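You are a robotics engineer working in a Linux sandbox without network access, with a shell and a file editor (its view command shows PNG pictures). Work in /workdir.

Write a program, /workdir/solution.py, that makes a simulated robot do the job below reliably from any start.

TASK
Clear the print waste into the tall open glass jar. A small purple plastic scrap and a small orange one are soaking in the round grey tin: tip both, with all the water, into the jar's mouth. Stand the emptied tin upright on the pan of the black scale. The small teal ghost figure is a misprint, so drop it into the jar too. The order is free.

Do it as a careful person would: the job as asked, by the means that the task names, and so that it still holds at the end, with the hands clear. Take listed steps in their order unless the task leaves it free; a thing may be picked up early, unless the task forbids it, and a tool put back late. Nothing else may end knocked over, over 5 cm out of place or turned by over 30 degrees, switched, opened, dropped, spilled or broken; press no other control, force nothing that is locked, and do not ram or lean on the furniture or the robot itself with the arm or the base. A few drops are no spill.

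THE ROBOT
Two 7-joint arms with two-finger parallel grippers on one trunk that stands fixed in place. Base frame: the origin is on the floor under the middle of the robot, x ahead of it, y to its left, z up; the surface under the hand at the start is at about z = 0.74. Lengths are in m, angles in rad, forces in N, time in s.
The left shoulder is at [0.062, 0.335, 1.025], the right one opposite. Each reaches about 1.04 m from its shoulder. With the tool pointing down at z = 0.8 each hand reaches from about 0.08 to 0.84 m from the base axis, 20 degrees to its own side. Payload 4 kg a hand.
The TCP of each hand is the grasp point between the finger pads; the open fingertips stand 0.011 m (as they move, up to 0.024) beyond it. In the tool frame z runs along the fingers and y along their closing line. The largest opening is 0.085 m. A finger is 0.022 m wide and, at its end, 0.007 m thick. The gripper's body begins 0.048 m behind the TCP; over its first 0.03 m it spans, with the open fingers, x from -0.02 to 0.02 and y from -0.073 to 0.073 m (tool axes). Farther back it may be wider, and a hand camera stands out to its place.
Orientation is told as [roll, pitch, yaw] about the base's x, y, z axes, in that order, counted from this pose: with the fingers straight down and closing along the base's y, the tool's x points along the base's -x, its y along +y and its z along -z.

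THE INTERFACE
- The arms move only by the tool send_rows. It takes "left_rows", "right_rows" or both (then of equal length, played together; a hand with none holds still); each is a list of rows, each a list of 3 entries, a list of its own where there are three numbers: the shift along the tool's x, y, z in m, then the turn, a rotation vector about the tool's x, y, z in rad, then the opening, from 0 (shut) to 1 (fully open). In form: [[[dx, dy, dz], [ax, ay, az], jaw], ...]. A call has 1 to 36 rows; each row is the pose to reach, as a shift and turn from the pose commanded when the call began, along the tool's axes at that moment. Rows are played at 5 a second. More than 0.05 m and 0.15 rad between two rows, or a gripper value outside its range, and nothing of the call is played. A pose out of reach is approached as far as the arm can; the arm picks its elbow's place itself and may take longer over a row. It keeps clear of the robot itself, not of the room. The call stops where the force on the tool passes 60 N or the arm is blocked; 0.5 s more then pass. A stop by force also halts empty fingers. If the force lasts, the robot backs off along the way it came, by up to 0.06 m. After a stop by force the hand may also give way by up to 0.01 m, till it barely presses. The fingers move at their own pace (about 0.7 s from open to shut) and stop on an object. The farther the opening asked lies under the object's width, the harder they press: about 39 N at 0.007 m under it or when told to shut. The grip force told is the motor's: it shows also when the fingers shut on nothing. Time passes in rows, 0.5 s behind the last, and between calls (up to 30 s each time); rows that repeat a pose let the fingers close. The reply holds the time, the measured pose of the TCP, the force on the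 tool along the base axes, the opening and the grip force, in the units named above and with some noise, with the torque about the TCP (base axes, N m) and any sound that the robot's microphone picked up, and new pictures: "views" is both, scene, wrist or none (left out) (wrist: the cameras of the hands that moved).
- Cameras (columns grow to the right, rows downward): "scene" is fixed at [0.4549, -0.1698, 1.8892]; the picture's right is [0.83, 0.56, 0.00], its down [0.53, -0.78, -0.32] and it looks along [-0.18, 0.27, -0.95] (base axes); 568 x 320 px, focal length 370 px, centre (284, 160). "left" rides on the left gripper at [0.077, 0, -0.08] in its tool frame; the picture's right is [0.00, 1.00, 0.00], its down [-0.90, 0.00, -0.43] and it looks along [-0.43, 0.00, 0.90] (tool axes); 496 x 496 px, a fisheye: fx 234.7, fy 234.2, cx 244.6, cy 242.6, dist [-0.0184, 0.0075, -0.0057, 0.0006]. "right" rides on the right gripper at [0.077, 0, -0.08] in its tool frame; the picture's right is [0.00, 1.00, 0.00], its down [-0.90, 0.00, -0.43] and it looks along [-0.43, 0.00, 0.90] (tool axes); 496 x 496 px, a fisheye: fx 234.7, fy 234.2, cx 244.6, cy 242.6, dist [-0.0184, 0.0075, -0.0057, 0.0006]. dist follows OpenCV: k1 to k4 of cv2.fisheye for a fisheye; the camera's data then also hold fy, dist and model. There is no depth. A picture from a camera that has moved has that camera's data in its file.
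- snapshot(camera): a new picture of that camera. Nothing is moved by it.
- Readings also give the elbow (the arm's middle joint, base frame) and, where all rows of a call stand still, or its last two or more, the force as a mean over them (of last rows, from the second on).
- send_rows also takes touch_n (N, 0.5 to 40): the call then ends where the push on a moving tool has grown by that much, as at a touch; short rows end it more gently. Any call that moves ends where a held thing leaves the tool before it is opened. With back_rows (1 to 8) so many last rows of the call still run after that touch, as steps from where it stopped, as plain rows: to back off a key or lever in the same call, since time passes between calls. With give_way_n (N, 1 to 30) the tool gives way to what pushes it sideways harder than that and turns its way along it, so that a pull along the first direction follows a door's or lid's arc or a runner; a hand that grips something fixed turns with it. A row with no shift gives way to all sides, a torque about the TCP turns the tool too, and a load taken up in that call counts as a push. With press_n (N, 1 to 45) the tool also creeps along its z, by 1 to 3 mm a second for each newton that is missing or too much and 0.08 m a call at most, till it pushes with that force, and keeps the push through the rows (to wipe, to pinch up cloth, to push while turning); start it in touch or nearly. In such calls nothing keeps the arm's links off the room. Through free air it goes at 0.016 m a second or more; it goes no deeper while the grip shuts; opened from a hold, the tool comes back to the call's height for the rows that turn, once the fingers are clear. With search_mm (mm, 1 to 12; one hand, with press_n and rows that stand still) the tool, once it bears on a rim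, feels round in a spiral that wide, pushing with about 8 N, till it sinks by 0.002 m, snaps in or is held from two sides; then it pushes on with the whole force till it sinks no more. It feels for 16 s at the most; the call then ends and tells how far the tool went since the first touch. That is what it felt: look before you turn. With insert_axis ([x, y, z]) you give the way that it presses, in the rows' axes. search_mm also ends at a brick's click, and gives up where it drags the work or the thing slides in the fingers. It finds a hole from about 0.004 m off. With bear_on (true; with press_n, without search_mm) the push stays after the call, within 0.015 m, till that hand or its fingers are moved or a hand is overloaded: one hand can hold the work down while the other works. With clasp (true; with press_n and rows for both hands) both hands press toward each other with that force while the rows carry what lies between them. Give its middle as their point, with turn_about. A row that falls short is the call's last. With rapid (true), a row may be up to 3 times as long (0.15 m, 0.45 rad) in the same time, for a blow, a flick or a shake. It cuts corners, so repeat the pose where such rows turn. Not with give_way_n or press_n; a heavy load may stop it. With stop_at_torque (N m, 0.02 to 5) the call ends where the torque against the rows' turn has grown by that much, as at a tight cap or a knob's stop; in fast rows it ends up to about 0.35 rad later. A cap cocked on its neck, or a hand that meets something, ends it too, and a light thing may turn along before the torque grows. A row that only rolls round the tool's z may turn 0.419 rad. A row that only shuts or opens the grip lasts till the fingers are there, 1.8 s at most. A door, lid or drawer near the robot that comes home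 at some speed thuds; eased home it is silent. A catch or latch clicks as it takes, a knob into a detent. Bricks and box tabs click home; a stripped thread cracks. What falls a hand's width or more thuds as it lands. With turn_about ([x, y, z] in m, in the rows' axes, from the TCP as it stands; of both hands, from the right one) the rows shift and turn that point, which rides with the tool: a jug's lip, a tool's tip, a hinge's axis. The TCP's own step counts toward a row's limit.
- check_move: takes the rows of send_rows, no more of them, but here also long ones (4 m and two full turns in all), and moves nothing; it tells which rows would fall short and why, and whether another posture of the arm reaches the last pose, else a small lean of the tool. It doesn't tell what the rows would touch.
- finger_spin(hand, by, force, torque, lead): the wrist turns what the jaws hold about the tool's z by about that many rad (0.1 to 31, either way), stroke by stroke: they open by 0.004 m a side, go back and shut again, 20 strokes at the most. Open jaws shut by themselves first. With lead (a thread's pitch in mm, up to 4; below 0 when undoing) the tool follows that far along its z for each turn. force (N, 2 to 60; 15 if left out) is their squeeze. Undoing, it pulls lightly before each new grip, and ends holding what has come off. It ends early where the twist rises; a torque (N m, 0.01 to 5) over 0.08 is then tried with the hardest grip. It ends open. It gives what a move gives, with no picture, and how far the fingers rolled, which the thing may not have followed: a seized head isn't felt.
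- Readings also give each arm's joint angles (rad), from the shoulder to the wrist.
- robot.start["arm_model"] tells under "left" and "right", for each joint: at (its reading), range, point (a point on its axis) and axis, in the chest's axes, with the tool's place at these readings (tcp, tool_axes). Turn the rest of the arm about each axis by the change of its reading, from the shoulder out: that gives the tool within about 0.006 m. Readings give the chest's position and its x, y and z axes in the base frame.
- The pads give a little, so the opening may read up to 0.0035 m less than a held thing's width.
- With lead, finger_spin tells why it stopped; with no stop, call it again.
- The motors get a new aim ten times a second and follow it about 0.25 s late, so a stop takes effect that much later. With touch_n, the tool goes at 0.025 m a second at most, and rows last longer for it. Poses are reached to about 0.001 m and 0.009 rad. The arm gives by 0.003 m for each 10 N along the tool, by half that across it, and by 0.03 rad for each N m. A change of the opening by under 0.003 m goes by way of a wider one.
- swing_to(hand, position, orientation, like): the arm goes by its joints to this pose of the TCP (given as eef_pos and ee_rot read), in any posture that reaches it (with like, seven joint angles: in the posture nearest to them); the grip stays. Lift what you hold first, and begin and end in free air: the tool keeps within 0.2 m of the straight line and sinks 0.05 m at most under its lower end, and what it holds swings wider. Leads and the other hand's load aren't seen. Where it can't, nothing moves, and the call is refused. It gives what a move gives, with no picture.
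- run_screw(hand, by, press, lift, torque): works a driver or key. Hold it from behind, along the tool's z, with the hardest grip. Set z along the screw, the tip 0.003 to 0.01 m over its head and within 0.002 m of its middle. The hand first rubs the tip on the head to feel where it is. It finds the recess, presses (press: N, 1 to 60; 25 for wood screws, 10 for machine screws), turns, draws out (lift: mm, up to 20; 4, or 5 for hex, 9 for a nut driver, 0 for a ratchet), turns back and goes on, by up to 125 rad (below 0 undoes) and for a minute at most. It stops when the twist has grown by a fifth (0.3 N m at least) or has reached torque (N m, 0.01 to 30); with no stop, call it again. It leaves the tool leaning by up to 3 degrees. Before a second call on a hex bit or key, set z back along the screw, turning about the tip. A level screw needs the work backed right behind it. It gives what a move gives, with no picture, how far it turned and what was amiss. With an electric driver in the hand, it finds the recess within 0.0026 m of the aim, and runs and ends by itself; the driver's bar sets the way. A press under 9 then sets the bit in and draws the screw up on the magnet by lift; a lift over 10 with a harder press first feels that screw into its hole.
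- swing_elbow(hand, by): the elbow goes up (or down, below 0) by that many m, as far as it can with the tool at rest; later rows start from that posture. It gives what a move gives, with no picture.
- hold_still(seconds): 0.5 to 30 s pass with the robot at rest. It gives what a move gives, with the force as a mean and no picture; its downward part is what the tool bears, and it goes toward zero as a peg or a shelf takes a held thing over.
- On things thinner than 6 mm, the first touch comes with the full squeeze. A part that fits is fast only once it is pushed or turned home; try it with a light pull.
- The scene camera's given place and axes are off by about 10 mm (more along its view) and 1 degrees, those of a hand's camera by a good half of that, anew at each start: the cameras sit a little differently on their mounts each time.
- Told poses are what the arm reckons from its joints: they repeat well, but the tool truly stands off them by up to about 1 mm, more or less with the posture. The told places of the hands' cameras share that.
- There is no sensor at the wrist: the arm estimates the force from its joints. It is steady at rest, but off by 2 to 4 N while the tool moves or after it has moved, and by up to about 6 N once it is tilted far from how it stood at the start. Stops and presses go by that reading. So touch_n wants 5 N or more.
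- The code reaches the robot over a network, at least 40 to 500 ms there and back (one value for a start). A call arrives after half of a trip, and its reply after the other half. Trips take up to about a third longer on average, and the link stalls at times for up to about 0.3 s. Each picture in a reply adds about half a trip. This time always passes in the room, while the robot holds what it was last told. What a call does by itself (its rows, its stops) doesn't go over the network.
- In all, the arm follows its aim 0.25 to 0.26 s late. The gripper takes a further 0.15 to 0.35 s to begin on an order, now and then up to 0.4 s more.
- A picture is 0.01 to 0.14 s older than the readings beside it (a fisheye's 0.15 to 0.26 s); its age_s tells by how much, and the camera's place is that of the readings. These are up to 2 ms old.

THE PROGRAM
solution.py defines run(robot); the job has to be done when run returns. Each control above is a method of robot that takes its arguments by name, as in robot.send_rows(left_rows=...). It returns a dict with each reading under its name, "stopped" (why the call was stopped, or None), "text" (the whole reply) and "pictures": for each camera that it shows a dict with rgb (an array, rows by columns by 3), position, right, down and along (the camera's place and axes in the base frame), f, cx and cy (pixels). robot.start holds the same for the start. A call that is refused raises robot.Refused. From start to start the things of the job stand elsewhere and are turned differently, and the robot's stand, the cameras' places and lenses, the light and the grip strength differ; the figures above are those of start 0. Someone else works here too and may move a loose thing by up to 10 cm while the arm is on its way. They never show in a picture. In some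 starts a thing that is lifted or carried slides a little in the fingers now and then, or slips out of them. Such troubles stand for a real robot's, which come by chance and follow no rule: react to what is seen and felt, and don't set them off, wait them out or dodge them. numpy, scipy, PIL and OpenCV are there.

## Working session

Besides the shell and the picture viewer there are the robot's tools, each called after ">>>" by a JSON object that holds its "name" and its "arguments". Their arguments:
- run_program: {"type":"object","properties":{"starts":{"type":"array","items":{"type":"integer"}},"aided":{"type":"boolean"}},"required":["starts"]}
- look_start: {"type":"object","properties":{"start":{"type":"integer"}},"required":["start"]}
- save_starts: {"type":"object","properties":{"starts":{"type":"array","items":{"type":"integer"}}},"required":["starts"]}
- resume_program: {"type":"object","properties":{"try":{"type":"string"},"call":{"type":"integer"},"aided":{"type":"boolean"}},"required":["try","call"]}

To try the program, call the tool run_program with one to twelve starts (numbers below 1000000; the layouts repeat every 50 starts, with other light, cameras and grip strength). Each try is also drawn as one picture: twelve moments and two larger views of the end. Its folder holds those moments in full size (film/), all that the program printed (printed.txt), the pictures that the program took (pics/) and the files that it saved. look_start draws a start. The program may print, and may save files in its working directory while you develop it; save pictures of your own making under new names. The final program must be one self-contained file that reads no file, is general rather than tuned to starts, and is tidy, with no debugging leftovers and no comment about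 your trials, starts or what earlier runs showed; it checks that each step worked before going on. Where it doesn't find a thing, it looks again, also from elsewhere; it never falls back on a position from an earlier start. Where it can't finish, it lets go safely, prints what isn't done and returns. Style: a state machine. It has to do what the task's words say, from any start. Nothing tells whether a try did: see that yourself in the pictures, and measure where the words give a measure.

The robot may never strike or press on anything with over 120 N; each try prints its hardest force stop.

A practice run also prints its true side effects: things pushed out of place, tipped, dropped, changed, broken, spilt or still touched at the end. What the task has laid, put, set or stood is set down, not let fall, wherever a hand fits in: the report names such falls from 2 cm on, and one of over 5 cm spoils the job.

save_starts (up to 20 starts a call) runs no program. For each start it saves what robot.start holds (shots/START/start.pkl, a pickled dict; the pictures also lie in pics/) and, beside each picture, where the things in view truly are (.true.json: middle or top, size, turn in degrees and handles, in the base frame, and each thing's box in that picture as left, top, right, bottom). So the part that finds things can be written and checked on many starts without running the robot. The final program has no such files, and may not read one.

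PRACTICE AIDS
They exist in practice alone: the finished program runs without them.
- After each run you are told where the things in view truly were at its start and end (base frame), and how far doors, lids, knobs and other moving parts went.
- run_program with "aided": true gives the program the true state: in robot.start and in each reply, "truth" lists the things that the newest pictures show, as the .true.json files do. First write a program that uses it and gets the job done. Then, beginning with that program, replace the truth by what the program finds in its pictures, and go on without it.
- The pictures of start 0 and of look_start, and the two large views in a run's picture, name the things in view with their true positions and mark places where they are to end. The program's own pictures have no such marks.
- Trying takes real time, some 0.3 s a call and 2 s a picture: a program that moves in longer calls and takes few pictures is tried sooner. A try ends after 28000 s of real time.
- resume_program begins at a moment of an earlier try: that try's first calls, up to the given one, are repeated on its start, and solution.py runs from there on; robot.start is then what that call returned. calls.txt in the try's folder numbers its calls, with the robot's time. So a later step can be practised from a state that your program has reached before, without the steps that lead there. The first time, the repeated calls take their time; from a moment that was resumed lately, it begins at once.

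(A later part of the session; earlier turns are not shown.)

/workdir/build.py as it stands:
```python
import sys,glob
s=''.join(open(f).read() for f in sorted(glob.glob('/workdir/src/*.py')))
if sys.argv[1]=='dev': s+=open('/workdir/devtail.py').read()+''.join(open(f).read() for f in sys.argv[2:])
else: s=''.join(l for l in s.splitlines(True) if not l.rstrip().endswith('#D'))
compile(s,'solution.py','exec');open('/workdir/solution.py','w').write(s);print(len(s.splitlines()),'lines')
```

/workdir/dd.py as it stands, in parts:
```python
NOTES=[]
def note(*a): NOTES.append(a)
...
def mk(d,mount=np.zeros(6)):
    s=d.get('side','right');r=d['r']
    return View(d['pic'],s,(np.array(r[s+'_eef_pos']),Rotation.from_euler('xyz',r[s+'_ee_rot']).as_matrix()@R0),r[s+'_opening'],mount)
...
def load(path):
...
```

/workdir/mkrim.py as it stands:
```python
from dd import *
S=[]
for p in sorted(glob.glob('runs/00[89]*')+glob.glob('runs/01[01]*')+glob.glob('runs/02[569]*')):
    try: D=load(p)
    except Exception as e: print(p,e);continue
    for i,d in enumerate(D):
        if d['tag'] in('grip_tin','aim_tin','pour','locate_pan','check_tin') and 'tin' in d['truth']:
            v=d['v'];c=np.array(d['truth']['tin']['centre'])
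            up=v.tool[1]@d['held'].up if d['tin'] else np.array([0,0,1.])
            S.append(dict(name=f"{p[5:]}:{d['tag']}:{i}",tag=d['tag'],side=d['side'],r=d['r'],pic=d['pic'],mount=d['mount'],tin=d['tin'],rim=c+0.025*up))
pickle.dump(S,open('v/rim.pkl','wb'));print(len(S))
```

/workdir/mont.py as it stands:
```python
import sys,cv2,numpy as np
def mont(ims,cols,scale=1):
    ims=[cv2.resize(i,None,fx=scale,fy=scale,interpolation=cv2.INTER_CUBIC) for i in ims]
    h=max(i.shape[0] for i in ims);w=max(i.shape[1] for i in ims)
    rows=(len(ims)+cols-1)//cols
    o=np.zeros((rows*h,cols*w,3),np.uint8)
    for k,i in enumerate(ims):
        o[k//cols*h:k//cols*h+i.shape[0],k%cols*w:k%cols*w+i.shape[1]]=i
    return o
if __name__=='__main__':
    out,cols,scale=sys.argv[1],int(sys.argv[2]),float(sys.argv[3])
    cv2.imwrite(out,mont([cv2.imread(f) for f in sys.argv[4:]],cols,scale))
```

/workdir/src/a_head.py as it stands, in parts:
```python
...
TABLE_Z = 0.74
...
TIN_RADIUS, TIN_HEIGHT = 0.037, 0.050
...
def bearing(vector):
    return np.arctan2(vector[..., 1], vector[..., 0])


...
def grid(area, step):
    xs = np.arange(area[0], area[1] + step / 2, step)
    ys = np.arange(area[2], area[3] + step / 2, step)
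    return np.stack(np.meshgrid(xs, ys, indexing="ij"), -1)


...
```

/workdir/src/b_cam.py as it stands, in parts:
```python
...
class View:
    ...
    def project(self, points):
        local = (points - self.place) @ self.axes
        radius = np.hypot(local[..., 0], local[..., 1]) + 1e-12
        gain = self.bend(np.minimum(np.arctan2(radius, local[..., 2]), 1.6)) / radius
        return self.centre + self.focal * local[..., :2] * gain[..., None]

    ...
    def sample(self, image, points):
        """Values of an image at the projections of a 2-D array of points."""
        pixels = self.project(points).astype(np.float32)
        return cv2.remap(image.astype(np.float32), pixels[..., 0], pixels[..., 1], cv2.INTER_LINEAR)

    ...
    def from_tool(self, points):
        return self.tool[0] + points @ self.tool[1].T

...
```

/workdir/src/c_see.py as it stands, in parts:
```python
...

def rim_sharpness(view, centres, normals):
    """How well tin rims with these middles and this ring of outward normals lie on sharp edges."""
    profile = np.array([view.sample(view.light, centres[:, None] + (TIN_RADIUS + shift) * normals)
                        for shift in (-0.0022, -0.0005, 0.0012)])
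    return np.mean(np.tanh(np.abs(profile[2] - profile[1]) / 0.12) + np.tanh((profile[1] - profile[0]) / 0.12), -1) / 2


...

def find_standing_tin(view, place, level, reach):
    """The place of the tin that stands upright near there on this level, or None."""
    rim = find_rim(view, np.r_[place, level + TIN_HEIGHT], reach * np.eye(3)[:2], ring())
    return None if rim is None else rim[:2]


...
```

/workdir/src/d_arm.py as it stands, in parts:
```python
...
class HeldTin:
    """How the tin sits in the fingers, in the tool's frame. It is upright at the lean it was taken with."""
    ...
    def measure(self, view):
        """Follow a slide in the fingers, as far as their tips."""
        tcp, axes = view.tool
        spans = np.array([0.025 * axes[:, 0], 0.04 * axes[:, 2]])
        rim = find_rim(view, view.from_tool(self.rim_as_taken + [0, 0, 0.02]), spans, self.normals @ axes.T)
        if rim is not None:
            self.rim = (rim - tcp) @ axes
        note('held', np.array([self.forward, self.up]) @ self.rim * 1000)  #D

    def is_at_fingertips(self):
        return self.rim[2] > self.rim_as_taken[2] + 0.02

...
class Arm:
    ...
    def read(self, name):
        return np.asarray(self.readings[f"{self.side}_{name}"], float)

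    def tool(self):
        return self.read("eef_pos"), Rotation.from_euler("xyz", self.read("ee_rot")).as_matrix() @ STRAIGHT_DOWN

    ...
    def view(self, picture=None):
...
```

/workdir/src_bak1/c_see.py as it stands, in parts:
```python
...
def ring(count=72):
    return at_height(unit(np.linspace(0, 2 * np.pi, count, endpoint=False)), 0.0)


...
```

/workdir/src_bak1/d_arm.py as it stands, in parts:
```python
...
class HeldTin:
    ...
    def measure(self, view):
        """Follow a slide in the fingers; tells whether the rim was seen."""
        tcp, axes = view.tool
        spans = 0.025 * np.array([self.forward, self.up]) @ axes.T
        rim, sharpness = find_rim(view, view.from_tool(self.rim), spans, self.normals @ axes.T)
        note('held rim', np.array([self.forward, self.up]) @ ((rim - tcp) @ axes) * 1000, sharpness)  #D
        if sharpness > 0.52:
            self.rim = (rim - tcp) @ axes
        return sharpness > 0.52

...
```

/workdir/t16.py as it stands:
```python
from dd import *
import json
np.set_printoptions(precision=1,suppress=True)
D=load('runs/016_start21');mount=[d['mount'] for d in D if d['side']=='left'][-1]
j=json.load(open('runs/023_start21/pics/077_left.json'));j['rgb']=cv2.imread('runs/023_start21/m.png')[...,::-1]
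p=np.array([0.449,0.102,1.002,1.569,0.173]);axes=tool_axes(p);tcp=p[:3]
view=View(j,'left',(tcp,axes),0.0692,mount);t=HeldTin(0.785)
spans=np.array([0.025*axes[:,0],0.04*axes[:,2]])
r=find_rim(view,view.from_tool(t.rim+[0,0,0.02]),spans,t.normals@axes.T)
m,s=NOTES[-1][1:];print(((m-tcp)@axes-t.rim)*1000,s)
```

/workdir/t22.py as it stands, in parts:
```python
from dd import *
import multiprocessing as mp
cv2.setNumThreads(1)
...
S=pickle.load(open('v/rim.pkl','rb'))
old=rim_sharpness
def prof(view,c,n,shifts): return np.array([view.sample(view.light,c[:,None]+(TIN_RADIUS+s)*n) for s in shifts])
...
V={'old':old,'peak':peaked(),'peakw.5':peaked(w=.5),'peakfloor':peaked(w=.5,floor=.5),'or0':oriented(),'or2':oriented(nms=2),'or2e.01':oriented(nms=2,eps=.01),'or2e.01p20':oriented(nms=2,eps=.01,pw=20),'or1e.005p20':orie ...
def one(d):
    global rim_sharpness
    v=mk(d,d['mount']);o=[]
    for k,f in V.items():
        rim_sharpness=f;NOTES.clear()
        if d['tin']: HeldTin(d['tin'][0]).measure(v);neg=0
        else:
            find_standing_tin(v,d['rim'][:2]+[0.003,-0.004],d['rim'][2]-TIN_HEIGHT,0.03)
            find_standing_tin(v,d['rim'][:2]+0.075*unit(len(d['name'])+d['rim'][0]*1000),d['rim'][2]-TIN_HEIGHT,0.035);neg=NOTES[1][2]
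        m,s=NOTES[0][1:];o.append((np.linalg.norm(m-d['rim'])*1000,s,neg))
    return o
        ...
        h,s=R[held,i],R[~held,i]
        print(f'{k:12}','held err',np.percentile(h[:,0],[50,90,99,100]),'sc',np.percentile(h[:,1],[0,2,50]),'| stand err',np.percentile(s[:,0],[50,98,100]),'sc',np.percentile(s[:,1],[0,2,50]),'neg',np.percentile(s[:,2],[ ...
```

```bash
cd /workdir && python3 - <<'E'
s=open('t22.py').read()
s=s.replace('import multiprocessing as mp','import multiprocessing as mp, dd').replace('    global rim_sharpness\n','').replace('rim_sharpness=f;','dd.rim_sharpness=f;')
s=s.replace("old=rim_sharpness","H='008_start31:aim_tin:17 011_start22:locate_pan:15 011_start23:aim_tin:11 011_start23:pour:14 025_start29:locate_pan:17 026_start103:aim_tin:12 026_start122:pour:15 029_start7311:locate_pan:17 029_start7312:locate_pan:26'.split()\nif len(sys.argv)<2: S=[d for i,d in enumerate(S) if i%7==0 or d['name'] in H or 'start32:pour' in d['name'] or 'start112:check' in d['name']]\nold=rim_sharpness")
s=s.replace("'neg',np.percentile(s[:,2],[50,100]))","'neg',np.percentile(s[:,2],[50,100]),R[[d['name'] in H for d in S],i,0].round().astype(int))")
open('t22.py','w').write(s)
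E
time python3 t22.py
```

```text
old          held err [ 2.38  9.78 21.04 27.49] sc [0.42 0.47 0.71] | stand err [1.64 3.07 3.77] sc [0.51 0.65 0.81] neg [0.32 0.52] [10 12  7 10  9 11  5 12 27]
peak         held err [ 3.76  6.02 21.35 22.18] sc [0.45 0.47 0.65] | stand err [1.68 3.78 4.13] sc [0.4  0.41 0.83] neg [0.3  0.44] [ 4  3 20 11  3  5  3  3  3]
peakw.5      held err [ 3.37  4.95 19.63 20.08] sc [0.66 0.67 0.83] | stand err [1.67 4.55 4.72] sc [0.64 0.68 0.95] neg [0.48 0.62] [ 3  3 20 19  3  3  3  4  3]
peakfloor    held err [ 3.95 23.39 27.29 28.12] sc [0.39 0.43 0.54] | stand err [2.24 4.74 4.79] sc [0.52 0.54 0.67] neg [0.35 0.5 ] [ 3 23 20 24  3  3  4 23 21]
or0          held err [2.05 5.09 5.74 5.79] sc [0.49 0.49 0.69] | stand err [1.55 3.32 4.53] sc [0.68 0.7  0.82] neg [0.33 0.48] [1 1 5 6 2 3 2 1 6]
or2          held err [2.18 5.18 6.09 6.14] sc [0.31 0.35 0.5 ] | stand err [1.59 3.47 4.79] sc [0.49 0.5  0.64] neg [0.23 0.37] [1 2 6 5 2 3 2 2 6]
or2e.01      held err [2.48 5.55 7.04 7.73] sc [0.32 0.36 0.51] | stand err [1.59 3.5  4.79] sc [0.51 0.52 0.66] neg [0.25 0.4 ] [1 2 6 5 3 3 5 2 6]
or2e.01p20   held err [2.04 5.21 6.   6.09] sc [0.28 0.31 0.48] | stand err [1.52 3.46 4.65] sc [0.47 0.49 0.63] neg [0.2  0.34] [1 2 6 5 1 3 2 2 6]
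or1e.005p20  held err [1.96 5.22 5.94 5.98] sc [0.33 0.37 0.52] | stand err [1.54 3.25 3.77] sc [0.53 0.55 0.69] neg [0.23 0.39] [1 2 6 5 1 2 2 1 6]
mix          held err [ 2.05  6.64 19.07 26.1 ] sc [0.34 0.38 0.57] | stand err [1.53 3.19 3.87] sc [0.42 0.5  0.7 ] neg [0.24 0.35] [ 1  2  7 10  9  3  5  2 26]
real	3m13.705s
user	4m52.768s
sys	0m47.255s
```

```bash
cd /workdir && python3 - <<'E'
f='src/c_see.py';s=open(f).read()
a=s.index('def rim_sharpness');b=s.index('def find_standing_tin')
s=s[:a]+'''def rim_fit(view, centres, normals):
    """How well (0 to 1) tin rims with these middles and this ring of outward normals run along edges."""
    points = centres[:, None] + TIN_RADIUS * normals
    slopes = view.sample(np.dstack(np.gradient(view.light)[::-1]), points)
    strengths = np.linalg.norm(slopes, axis=-1)
    pixels = view.project(points)
    courses = np.roll(pixels, 1, axis=1) - np.roll(pixels, -1, axis=1)
    return np.mean(np.sin(bearing(slopes) - bearing(courses)) ** 16 * strengths / (strengths + 0.02), -1)


def find_rim(view, middle, spans, normals, least):
    """The middle of the tin's rim, searched along the spans from the expected one, or None."""
    for scale, step in ((1.0, 0.025), (0.1, 0.05)):
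        centres = middle + scale * grid((-1, 1, -1, 1), step).reshape(-1, 2) @ spans
        fits = rim_fit(view, centres, normals)
        middle = centres[np.argmax(fits)]
    note('rim', middle, fits.max())  #D
    return middle if fits.max() > least else None


'''+s[b:]
s=s.replace('reach * np.eye(3)[:2], ring())','reach * np.eye(3)[:2], ring(), 0.5)')
open(f,'w').write(s)
f='src/d_arm.py';s=open(f).read()
s=s.replace('spans, self.normals @ axes.T)','spans, self.normals @ axes.T, 0.4)');open(f,'w').write(s)
s=open('t22.py').read()
s=s.replace('old=rim_sharpness','old=rim_fit').replace('dd.rim_sharpness=f','dd.rim_fit=f').replace("def one(d):","V={'new':old}\ndef one(d):");open('t22.py','w').write(s)
s=open('t16.py').read();open('t16.py','w').write(s.replace('t.normals@axes.T)','t.normals@axes.T,0.4)'))
E
python3 t16.py; time python3 t22.py all
```

```text
[-3.  -0.  40.8] 0.6803455578706211
new          held err [ 2.08  4.15  6.09 47.35] sc [0.44 0.48 0.66] | stand err [1.76 4.4  5.6 ] sc [0.59 0.62 0.78] neg [0.27 0.42] [1 1 6 5 1 3 2 1 6]
real	1m10.311s
user	1m45.059s
sys	0m8.381s
```

```bash
cd /workdir && cat > t23.py <<'E'
from dd import *
np.set_printoptions(precision=2,suppress=True)
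S=pickle.load(open('v/rim.pkl','rb'));G=[]
for d in S:
    if not d['tin']: continue
    v=mk(d,d['mount']);t=HeldTin(d['tin'][0]);tcp,axes=v.tool
    g=grid((-0.025,0.025,-0.02,0.06),0.001).reshape(-1,2);c=v.from_tool(t.rim+np.c_[g[:,0],0*g[:,0],g[:,1]])
    f=rim_fit(v,c,t.normals@axes.T);far=np.linalg.norm(c-d['rim'],axis=1)>0.012
    G.append((f[~far].max()-f[far].max(),f[~far].max(),f[far].max(),*g[far][np.argmax(f[far])]*1000,t.lean,d['name']))
G.sort()
for g in G[:8]: print(np.array(g[:-1]),g[-1])
E
python3 t23.py
```

```text
[ -0.04   0.59   0.63 -25.    31.     0.79] 025_start60:aim_tin:12
[ 0.04  0.44  0.4  -8.   22.    0.79] 029_start7312:pour:24
[  0.04   0.64   0.6  -25.    38.     0.79] 009_start9:aim_tin:14
[ 0.04  0.43  0.39 -8.   22.    0.79] 029_start7312:pour:25
[  0.04   0.51   0.47 -25.    36.     0.79] 011_start21:aim_tin:11
[ 0.05  0.44  0.4  -9.   24.    0.79] 029_start7312:locate_pan:26
[  0.05   0.45   0.4   10.   -14.     0.79] 011_start23:pour:13
[  0.06   0.53   0.47 -25.    33.     0.79] 011_start23:aim_tin:11
```

```bash
cd /workdir && python3 - <<'E'
def sub(f,a,b):
    s=open(f).read();assert s.count(a)==1,(f,a,s.count(a));open(f,'w').write(s.replace(a,b))
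f='src/c_see.py';s=open(f).read()
a=s.index('def find_rim');b=s.index('def find_standing_tin')
s=s[:a]+'''def find_rim(view, middle, spans, normals, least):
    """The middle of the tin's rim, searched along the spans from the expected one, or None."""
    for scale, step in ((1.0, 0.025), (0.1, 0.05)):
        shifts = scale * grid((-1, 1, -1, 1), step).reshape(-1, 2) @ spans
        fits = rim_fit(view, middle + shifts, normals)
        best = np.argmax(fits - 2.0 * np.linalg.norm(shifts, axis=1))  # of two like fits, the nearer one
        middle = middle + shifts[best]
    note('rim', middle, fits[best])  #D
    return middle if fits[best] > least else None


'''+s[b:]
open(f,'w').write(s)
sub('src/d_arm.py','np.array([0.025 * axes[:, 0], 0.04 * axes[:, 2]])','np.array([0.018 * axes[:, 0], 0.05 * axes[:, 2]])')
sub('src/d_arm.py','view.from_tool(self.rim_as_taken + [0, 0, 0.02])','view.from_tool(self.rim)')
s=open('t16.py').read();open('t16.py','w').write(s+'t.measure(view);print((t.rim-t.rim_as_taken)*1000,t.is_at_fingertips())\n')
E
python3 t16.py; time python3 t22.py all
```

```text
[-3.  -0.  40.8] 0.6803455578706211
[-3.1  0.  41. ] True
new          held err [2.04 4.17 5.99 6.32] sc [0.44 0.48 0.66] | stand err [1.78 4.4  5.6 ] sc [0.59 0.62 0.78] neg [0.25 0.42] [1 1 6 5 1 3 2 1 4]
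real	0m54.606s
user	1m37.653s
sys	0m9.115s
```

```bash
cd /workdir && python3 build.py dev
```

```text
1217 lines
```

>>> {"name": "run_program", "arguments": {"starts": [7312,7311,123,109], "aided": true}}

```text
start 7312: the program ran to its end; ended at 190 s after 81 calls; force stops 0; side effects: none; picture: runs/030_start7312/film.png
truly, at the start (base frame, m): broken-off print support middle [0.48, -0.05, 0.759], turned -90.0 degrees; glass storage jar middle [0.412, 0.147, 0.822], turned 6.0 degrees; scrap tin middle [0.48, -0.05, 0.765], turned -90.0 degrees; postal scale pan top [0.768, 0.2, 0.758], turned -90.0 degrees; small ghost figurine middle [0.427, -0.158, 0.769], turned 38.0 degrees; lid middle [0.49, 0.32, 0.753], turned -90.0 degrees
truly, at the end (base frame, m): glass storage jar middle [0.412, 0.147, 0.822], turned 6.0 degrees; scrap tin middle [0.766, 0.204, 0.783], turned -4.0 degrees; postal scale pan top [0.768, 0.2, 0.758], turned -90.0 degrees; small ghost figurine middle [0.429, 0.151, 0.761], turned 132.0 degrees; heart box lid middle [0.421, 0.831, 0.786], turned -90.0 degrees
truly, parts that move: postal scale tare button slides from 0 (shut) to 2 (open) mm: -0 at the start, -0 to -0 on the way, -0 at the end; power key of the postal scale slides from 0 (shut) to 2 (open) mm: -0 at the start, -0 to -0 on the way, -0 at the end; right dust flap of the brown mailer box turns from 0 (shut) to 200 (open) degrees: 96 at the start, 96 to 96 on the way, 96 at the end; right dust flap of the large white mailer box turns from 0 (shut) to 200 (open) degrees: 125 at the start, 125 to 125 on the way, 125 at the end; tuck of the brown mailer box turns from 0 (shut) to 90 (open) degrees: 78 at the start, 78 to 78 on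 the way, 78 at the end; print key of the label printer slides from 0 (shut) to 2 (open) mm: -0 at the start, -0 to -0 on the way, -0 at the end; power key of the label printer slides from 0 (shut) to 2 (open) mm: -0 at the start, -0 to -0 on the way, -0 at the end; lid of the brown mailer box turns from 0 (shut) to 205 (open) degrees: 104 at the start, 104 to 104 on the way, 104 at the end
Done.

start 7311: the program ran to its end; ended at 202 s after 82 calls; force stops 0; side effects: none; picture: runs/030_start7311/film.png
truly, at the start (base frame, m): broken-off print support middle [0.38, -0.1, 0.759], turned -90.0 degrees; glass storage jar middle [0.415, 0.007, 0.822], turned -179.0 degrees; scrap tin middle [0.38, -0.1, 0.765], turned -90.0 degrees; postal scale pan top [0.668, 0.15, 0.758], turned -90.0 degrees; small ghost figurine middle [0.297, -0.017, 0.769], turned -113.0 degrees; lid middle [0.39, 0.27, 0.753], turned -90.0 degrees; postal scale tare button middle [0.564, 0.095, 0.759], slid to -0.0 (shut 0.0, open 0.002)
truly, at the end (base frame, m): broken-off print support middle [0.426, 0.037, 0.75], turned -97.0 degrees; glass storage jar middle [0.415, 0.007, 0.822], turned -179.0 degrees; scrap tin middle [0.668, 0.153, 0.783], turned 133.0 degrees; postal scale pan top [0.668, 0.15, 0.758], turned -90.0 degrees; small ghost figurine middle [0.42, -0.008, 0.771], turned -163.0 degrees; heart box lid middle [0.321, 0.781, 0.786], turned -90.0 degrees; tuck of the large white mailer box middle [0.528, 0.65, 0.806], turned to 86.0 degrees (shut 0.0, open 90.0); lid of the large white mailer box middle [0.572, 0.61, 0.817], turned to 192.4 degrees (shut 0.0, open 205.0); right dust flap of the large white mailer box middle [0.587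, 0.473, 0.844], turned to 125.0 degrees (shut 0.0, open 200.0); heart box middle [0.321, 0.781, 0.761], turned -90.0 degrees; key of the turntable middle [0.555, -0.55, 0.757], slid to -0.0 (shut 0.0, open 0.002)
truly, parts that move: postal scale tare button slides from 0 (shut) to 2 (open) mm: -0 at the start, -0 to -0 on the way, -0 at the end; power key of the postal scale slides from 0 (shut) to 2 (open) mm: -0 at the start, -0 to -0 on the way, -0 at the end; right dust flap of the brown mailer box turns from 0 (shut) to 200 (open) degrees: 96 at the start, 96 to 96 on the way, 96 at the end; tuck of the brown mailer box turns from 0 (shut) to 90 (open) degrees: 78 at the start, 78 to 78 on the way, 78 at the end; right dust flap of the large white mailer box turns from 0 (shut) to 200 (open) degrees: 125 at the start, 125 to 125 on the way, 125 at the end; lid of the brown mailer box turns from 0 (shut) to 205 (open) degrees: 104 at the start, 104 to 104 on the way, 104 at the end; tuck of the large white mailer box turns from 0 (shut) to 90 (open) degrees: 86 at the start, 86 to 86 on the way, 86 at the end; lid of the large white mailer box turns from 0 (shut) to 205 (open) degrees: 192.4 at the start, 192.4 to 192.4 on the way, 192.4 at the end
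Done.

start 123: the program ran to its end; ended at 212 s after 91 calls; force stops 0; side effects: none; picture: runs/030_start123/film.png
truly, at the start (base frame, m): broken-off print support middle [0.48, -0.05, 0.759], turned -90.0 degrees; glass storage jar middle [0.511, 0.167, 0.822], turned -137.0 degrees; scrap tin middle [0.48, -0.05, 0.765], turned -90.0 degrees; postal scale pan top [0.768, 0.2, 0.758], turned -90.0 degrees; small ghost figurine middle [0.587, -0.329, 0.769], turned -118.0 degrees
truly, at the end (base frame, m): glass storage jar middle [0.511, 0.167, 0.822], turned -137.0 degrees; scrap tin middle [0.764, 0.2, 0.783], turned -111.0 degrees; postal scale pan top [0.768, 0.2, 0.758], turned -90.0 degrees; small ghost figurine middle [0.499, 0.16, 0.779], turned -44.0 degrees; heart box lid middle [0.421, 0.831, 0.786], turned -90.0 degrees
truly, parts that move: power key of the postal scale slides from 0 (shut) to 2 (open) mm: -0 at the start, -0 to -0 on the way, -0 at the end; right dust flap of the brown mailer box turns from 0 (shut) to 200 (open) degrees: 96 at the start, 96 to 96 on the way, 96 at the end; postal scale tare button slides from 0 (shut) to 2 (open) mm: -0 at the start, -0 to -0 on the way, -0 at the end; right dust flap of the large white mailer box turns from 0 (shut) to 200 (open) degrees: 125 at the start, 125 to 125 on the way, 125 at the end; tuck of the brown mailer box turns from 0 (shut) to 90 (open) degrees: 78 at the start, 78 to 78 on the way, 78 at the end; print key of the label printer slides from 0 (shut) to 2 (open) mm: -0 at the start, -0 to -0 on the way, -0 at the end; lid of the brown mailer box turns from 0 (shut) to 205 (open) degrees: 104 at the start, 104 to 104 on the way, 104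 at the end; key of the turntable slides from 0 (shut) to 2 (open) mm: -0 at the start, -0 to -0 on the way, -0 at the end
Done.

start 109: the program ran to its end; ended at 195 s after 78 calls; force stops 0; side effects: none; picture: runs/030_start109/film.png
truly, at the start (base frame, m): broken-off print support middle [0.43, 0.0, 0.759], turned -90.0 degrees; glass storage jar middle [0.403, 0.122, 0.822], turned 105.0 degrees; scrap tin middle [0.43, 0.0, 0.765], turned -90.0 degrees; postal scale pan top [0.718, 0.25, 0.758], turned -90.0 degrees; small ghost figurine middle [0.527, -0.066, 0.769], turned -48.0 degrees
truly, at the end (base frame, m): glass storage jar middle [0.403, 0.122, 0.822], turned 105.0 degrees; scrap tin middle [0.717, 0.254, 0.783], turned -170.0 degrees; postal scale pan top [0.718, 0.25, 0.758], turned -90.0 degrees; small ghost figurine middle [0.41, 0.129, 0.762], turned 174.0 degrees; right dust flap of the large white mailer box middle [0.637, 0.573, 0.844], turned to 125.0 degrees (shut 0.0, open 200.0); lid middle [0.44, 0.37, 0.753], turned -90.0 degrees
truly, parts that move: right dust flap of the brown mailer box turns from 0 (shut) to 200 (open) degrees: 96 at the start, 96 to 96 on the way, 96 at the end; postal scale tare button slides from 0 (shut) to 2 (open) mm: -0 at the start, -0 to -0 on the way, -0 at the end; power key of the postal scale slides from 0 (shut) to 2 (open) mm: -0 at the start, -0 to -0 on the way, -0 at the end; right dust flap of the large white mailer box turns from 0 (shut) to 200 (open) degrees: 125 at the start, 125 to 125 on the way, 125 at the end; print key of the label printer slides from 0 (shut) to 2 (open) mm: -0 at the start, -0 to -0 on the way, -0 at the end; key of the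 turntable slides from 0 (shut) to 2 (open) mm: -0 at the start, -0 to -0 on the way, -0 at the end; power key of the label printer slides from 0 (shut) to 2 (open) mm: -0 at the start, -0 to -0 on the way, -0 at the end; tuck of the brown mailer box turns from 0 (shut) to 90 (open) degrees: 78 at the start, 78 to 78 on the way, 78 at the end
Done.
```

```bash
cd /workdir && python3 ev.py 030 | sed 's/{ghost [^}]*769\] t0}//g; s/~29t0//g' | tr -s ' '; cp -r src src_bak2; python3 build.py final && (python3 -m pyflakes solution.py 2>&1 | head -5); grep -n 'note(\|keep(\|truth\|open(\|#D\|pickle' solution.py; awk 'length>120' solution.py | wc -l; grep -n '#' solution.py | cut -c1-150; python3 - <<'E'
import ast,re,collections
s=open('/workdir/solution.py').read();t=ast.parse(s)
c=collections.Counter(re.findall(r'\w+',s))
print([n.name for n in ast.walk(t) if isinstance(n,(ast.FunctionDef,ast.ClassDef)) and c[n.name]<2],[n.id for n in ast.walk(t) if isinstance(n,ast.Name) and isinstance(n.ctx,ast.Store) and c[n.id]<2])
E
```

```text
030_start109 >su G.97 pan67 j52 t35/22 >loti j60 t53 >grti t@[-8,0,6]28N >aiti j65 >po >lopa pan63 >stti touch1.25 >chti >chsc 157 96 >logh j59 >grgh g74 g76 g@[-2,0,-2]8N >aigh j72 >drgh ~22t97 >chgh j76 >pa
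030_start123 >su G.96 pan58 j53 t33/21 >loti j45 t58 >grti rim57 rim49 >loti j43 t58 >grti rim57 rim50 t@[-9,0,5]24N >aiti j78 >po rim61 >lopa pan70 >stti touch-2.6 >chti >chsc 158 143 >logh j00/00 >grgh g75 g73 g@[3,-1,-3]7N >aigh j64 >drgh ~39t23 >chgh j82 >pa
030_start7311 >su G.96 pan63 j44 t35/23 >loti j54 t52 >grti t@[-8,0,6]18N >aiti j80 >po >lopa rim58 pan73 >stti touch-1.7 >chti >chsc 157 82 >logh j72 >grgh g76 g75 g@[-1,-1,-1]8N >aigh j71 >drgh ~31t76 >chgh j81 >pa
030_start7312 >su G.96 pan61 j58 t37 >loti j03/02 t55 >grti t@[-10,1,4]38N t@[-6,0,2]34N rim59 >aiti rim52 j75 >po rim44 rim48 rim52 rim52 >lopa rim47 pan62 >stti touch7.16 touch6.36 >chti >chsc 26 55 >logh j38 >grgh g78 g76 g@[-4,-1,-1]10N >aigh j49 >drgh ~21t97 >chgh j69 >pa
1150 lines
python3.13: No module named pyflakes
0
19:WORK_AREA = (0.18, 0.76, -0.62, 0.44)  # x from, x to, y from, y to
25:PAN_OFFSET = 0.018  # from the scale's middle, away from its display
67:# ---------------------------------------------------------------- cameras
136:        parts = [((-0.075, 0.075, -0.09), (-0.045, 0.045, -0.043))]  # each end: y from, y to, z
213:# ---------------------------------------------------------------- finding things
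371:        best = np.argmax(fits - 2.0 * np.linalg.norm(shifts, axis=1))  # of two like fits, the nearer one
404:# ---------------------------------------------------------------- arms
408:FULL_SQUEEZE = 0.009  # an opening this far under a thing's width gives the hardest grip
411:SAFE_Z = RIM_Z + 0.07  # at this height the hand and its load pass over everything
413:STAND_OFF = 0.07  # where the fingers start from, and go back to, along their own axis
414:SAFE_TILT = np.radians(35)  # the full tin spills nothing at this tilt
415:BRISK, STEADY, SLOW, CREEP = (0.04, 0.13), (0.02, 0.09), (0.01, 0.04), (0.003, 0.02)  # m and rad in a row
470:        self.rim = self.rim_as_taken = 0.016 * self.up - 0.004 * self.forward  # as deep as the palm allows
503:        self.tin = None  # a HeldTin while the tin is carried
673:# ---------------------------------------------------------------- planning
681:LIP_SHORT = 0.012  # the stream leaves the lip forward, so the lip stays short of the jar's middle
793:# ---------------------------------------------------------------- the job
799:# Camera places with heading and lean, and the resting pose: for the left arm, mirrored for the right one.
804:MAY_MOVE = 0.12  # how far from its last place a thing is looked for
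835:        self.grip = None  # the pose that the thing at hand is taken with
836:        self.goal = None  # the pose that it is being brought to
851:    # ---- shared steps
903:    # ---- general states
977:    # ---- the tin
1079:    # ---- the ghost
[] []
```

```bash
cd /workdir && cat > t24.py <<'E'
from dd import *
np.set_printoptions(precision=1,suppress=True)
ims=[]
for p,tags in(('runs/030_start123',['grip_tin']),('runs/030_start7312',['pour','locate_pan'])):
    L=[d for d in load(p) if d['tag'] in tags]
    for d in (L[:2] if 'grip_tin' in tags else [L[0],L[-1]]):
        v=d['v'];c=np.array(d['truth']['tin']['centre']);NOTES.clear()
        if d['tin']: t=d['held'];t.measure(v);N=t.normals@v.tool[1].T;up=v.tool[1]@t.up
        else: find_standing_tin(v,c[:2],TABLE_Z,0.01);N=ring();up=np.array([0,0,1.])
        m,s=NOTES[0][1:];T=c+0.025*up
        g=np.stack(np.meshgrid(*[np.arange(-0.005,0.0051,0.0004)]*3),-1).reshape(-1,3);f=rim_fit(v,m+g,N)
        print(p,d['tag'],(m-T)*1000,round(s,2),'3D best',(m+g[np.argmax(f)]-T)*1000,round(f.max(),2),'shift tool',g[np.argmax(f)]@v.tool[1]*1000)
        im=np.clip(255*(v.rgb[...,::-1]/255)**0.6,0,255).astype(np.uint8);im=cv2.resize(im,None,fx=1.5,fy=1.5)
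        for q in v.project(m+TIN_RADIUS*N)[::2]: cv2.circle(im,tuple(((q+.5)*1.5-.5).round().astype(int)),1,(0,0,255),-1)
        y=int(v.project(m)[1]*1.5);ims.append(im[y-185:y+185,180:550])
cv2.imwrite('v/a.png',mont(ims,4,1.0))
E
python3 t24.py
```

```text
runs/030_start123 grip_tin [ 1.  -0.8  0. ] 0.57 3D best [ 0.9  0.2 -5. ] 0.72 shift tool [-3.3 -0.9  3.8]
runs/030_start123 grip_tin [-1.6  0.9  0. ] 0.5 3D best [ 1.   1.1 -4.2] 0.68 shift tool [-1.3  1.1  4.6]
runs/030_start7312 pour [-3.1 -4.8  2.6] 0.44 3D best [-1.7  0.2  2.4] 0.54 shift tool [-3.2  2.1  3.5]
runs/030_start7312 locate_pan [1.2 1.1 5.3] 0.47 3D best [-1.4 -0.3  0.7] 0.66 shift tool [-2.3  2.5  4.3]
```

View /workdir/v/a.png

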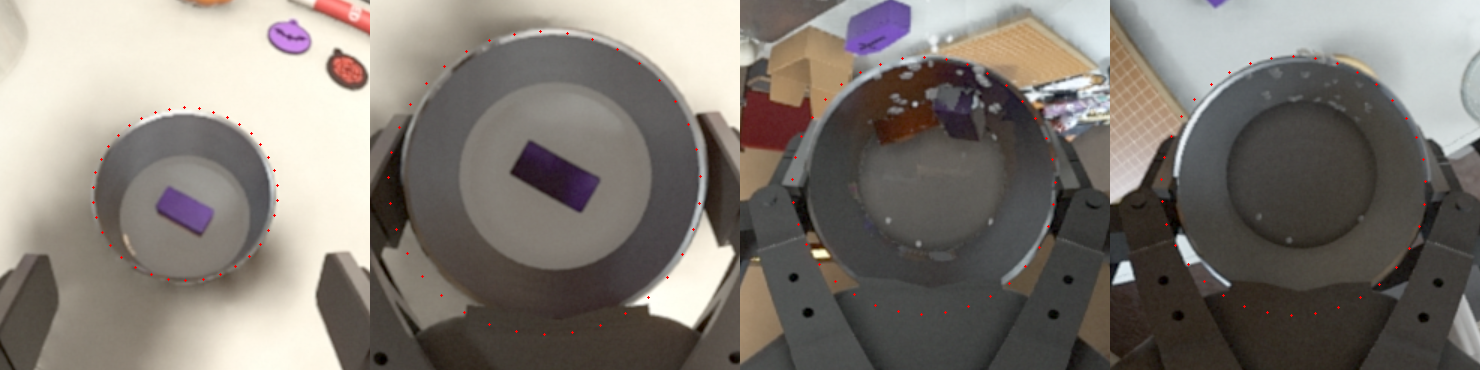

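```bash
cd /workdir && python3 - <<'E'
f='src/c_see.py';s=open(f).read()
a=s.index('def find_rim');b=s.index('        fits = rim_fit(view, middle')
s=s[:a]+'''def find_rim(view, middle, spans, normals, least):
    """The middle of the tin's rim, searched along the spans from the expected one and then all round, or None."""
    plane = grid((-1, 1, -1, 1), 0.025).reshape(-1, 2) @ spans
    cube = np.array(list(itertools.product(np.linspace(-0.005, 0.005, 17), repeat=3)))
    for shifts in (plane, cube):
'''+s[b:]
open(f,'w').write(s)
E
python3 mkrim.py | tail -1; python3 t16.py; time python3 t22.py all
```

```text
489
[-2.3  1.9 39.9] 0.7777738586810885
[-2.3  1.9 40.1] True
new          held err [2.66 4.34 6.18 6.47] sc [0.5  0.54 0.7 ] | stand err [2.78 5.6  6.45] sc [0.58 0.61 0.8 ] neg [0.26 0.44] [1 2 5 5 2 3 3 1 1]
real	1m5.775s
user	1m55.161s
sys	0m13.794s
```

```bash
cd /workdir && sed -i "s#glob.glob('runs/02\[569\]\*')#glob.glob('runs/02[569]*')+glob.glob('runs/030*')#" mkrim.py && python3 mkrim.py | tail -1; cat > t25.py <<'E'
from dd import *
np.set_printoptions(precision=2,suppress=True)
S=pickle.load(open('v/rim.pkl','rb'));R={}
for d in S:
    v=mk(d,d['mount']);NOTES.clear()
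    if d['tin']: t=HeldTin(d['tin'][0]);t.measure(v);A=v.tool[1]@np.array([t.forward,t.left,t.up]).T;k='held'
    else:
        find_standing_tin(v,d['rim'][:2]+[0.003,-0.004],d['rim'][2]-TIN_HEIGHT,0.03);y=v.tool[1][:,1];A=np.array([np.cross([0,0,1],y),-y,[0,0,1]]).T
        k=d['tag']+('near' if np.linalg.norm(v.tool[0]-d['rim'])<0.04 else '')
    m,s=NOTES[0][1:];R.setdefault(k,[]).append((s,*((m-d['rim'])@A*1000),d['name']))
for k,L in R.items():
    L.sort();A=np.array([l[:4] for l in L]);print(k,len(L),'mean',A.mean(0),'sd',A.std(0),'maxabs',np.abs(A).max(0),[(round(float(l[0]),2),l[4][:13]) for l in L[:4]])
E
python3 t25.py
```

```text
531
grip_tin 65 mean [ 0.81 -0.45 -0.2  -1.14] sd [0.05 1.36 1.07 2.47] maxabs [0.89 4.99 2.53 5.  ] [(0.7, '030_start109:'), (0.71, '030_start123:'), (0.72, '030_start123:'), (0.73, '011_start23:g')]
grip_tinnear 65 mean [ 0.74 -0.24 -0.43 -0.98] sd [0.07 1.07 1.05 1.96] maxabs [0.88 2.1  2.88 5.  ] [(0.58, '009_start9:gr'), (0.61, '009_start9:gr'), (0.61, '008_start13:g'), (0.61, '025_start71:g')]
held 361 mean [ 0.7  -0.26 -0.57 -1.58] sd [0.08 1.19 1.03 2.04] maxabs [0.86 3.44 3.3  7.18] [(0.5, '008_start11:p'), (0.5, '008_start11:p'), (0.52, '009_start14:p'), (0.52, '030_start7312')]
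check_tin 40 mean [ 0.81 -0.16  0.24  2.48] sd [0.03 1.93 1.83 2.21] maxabs [0.86 4.02 4.8  5.  ] [(0.69, '026_start112:'), (0.77, '026_start114:'), (0.77, '025_start28:c'), (0.77, '011_start19:c')]
```

```bash
cd /workdir && sed -i 's/ring(), 0.5)/ring(), 0.48)/' src/c_see.py && python3 build.py final && awk 'length>120' solution.py | wc -l && grep -c 'note(\|keep(\|truth' solution.py; md5sum solution.py
```

```text
1151 lines
0
0
6372cf76edba251ad1adedeb92a7ad8e  solution.py
```

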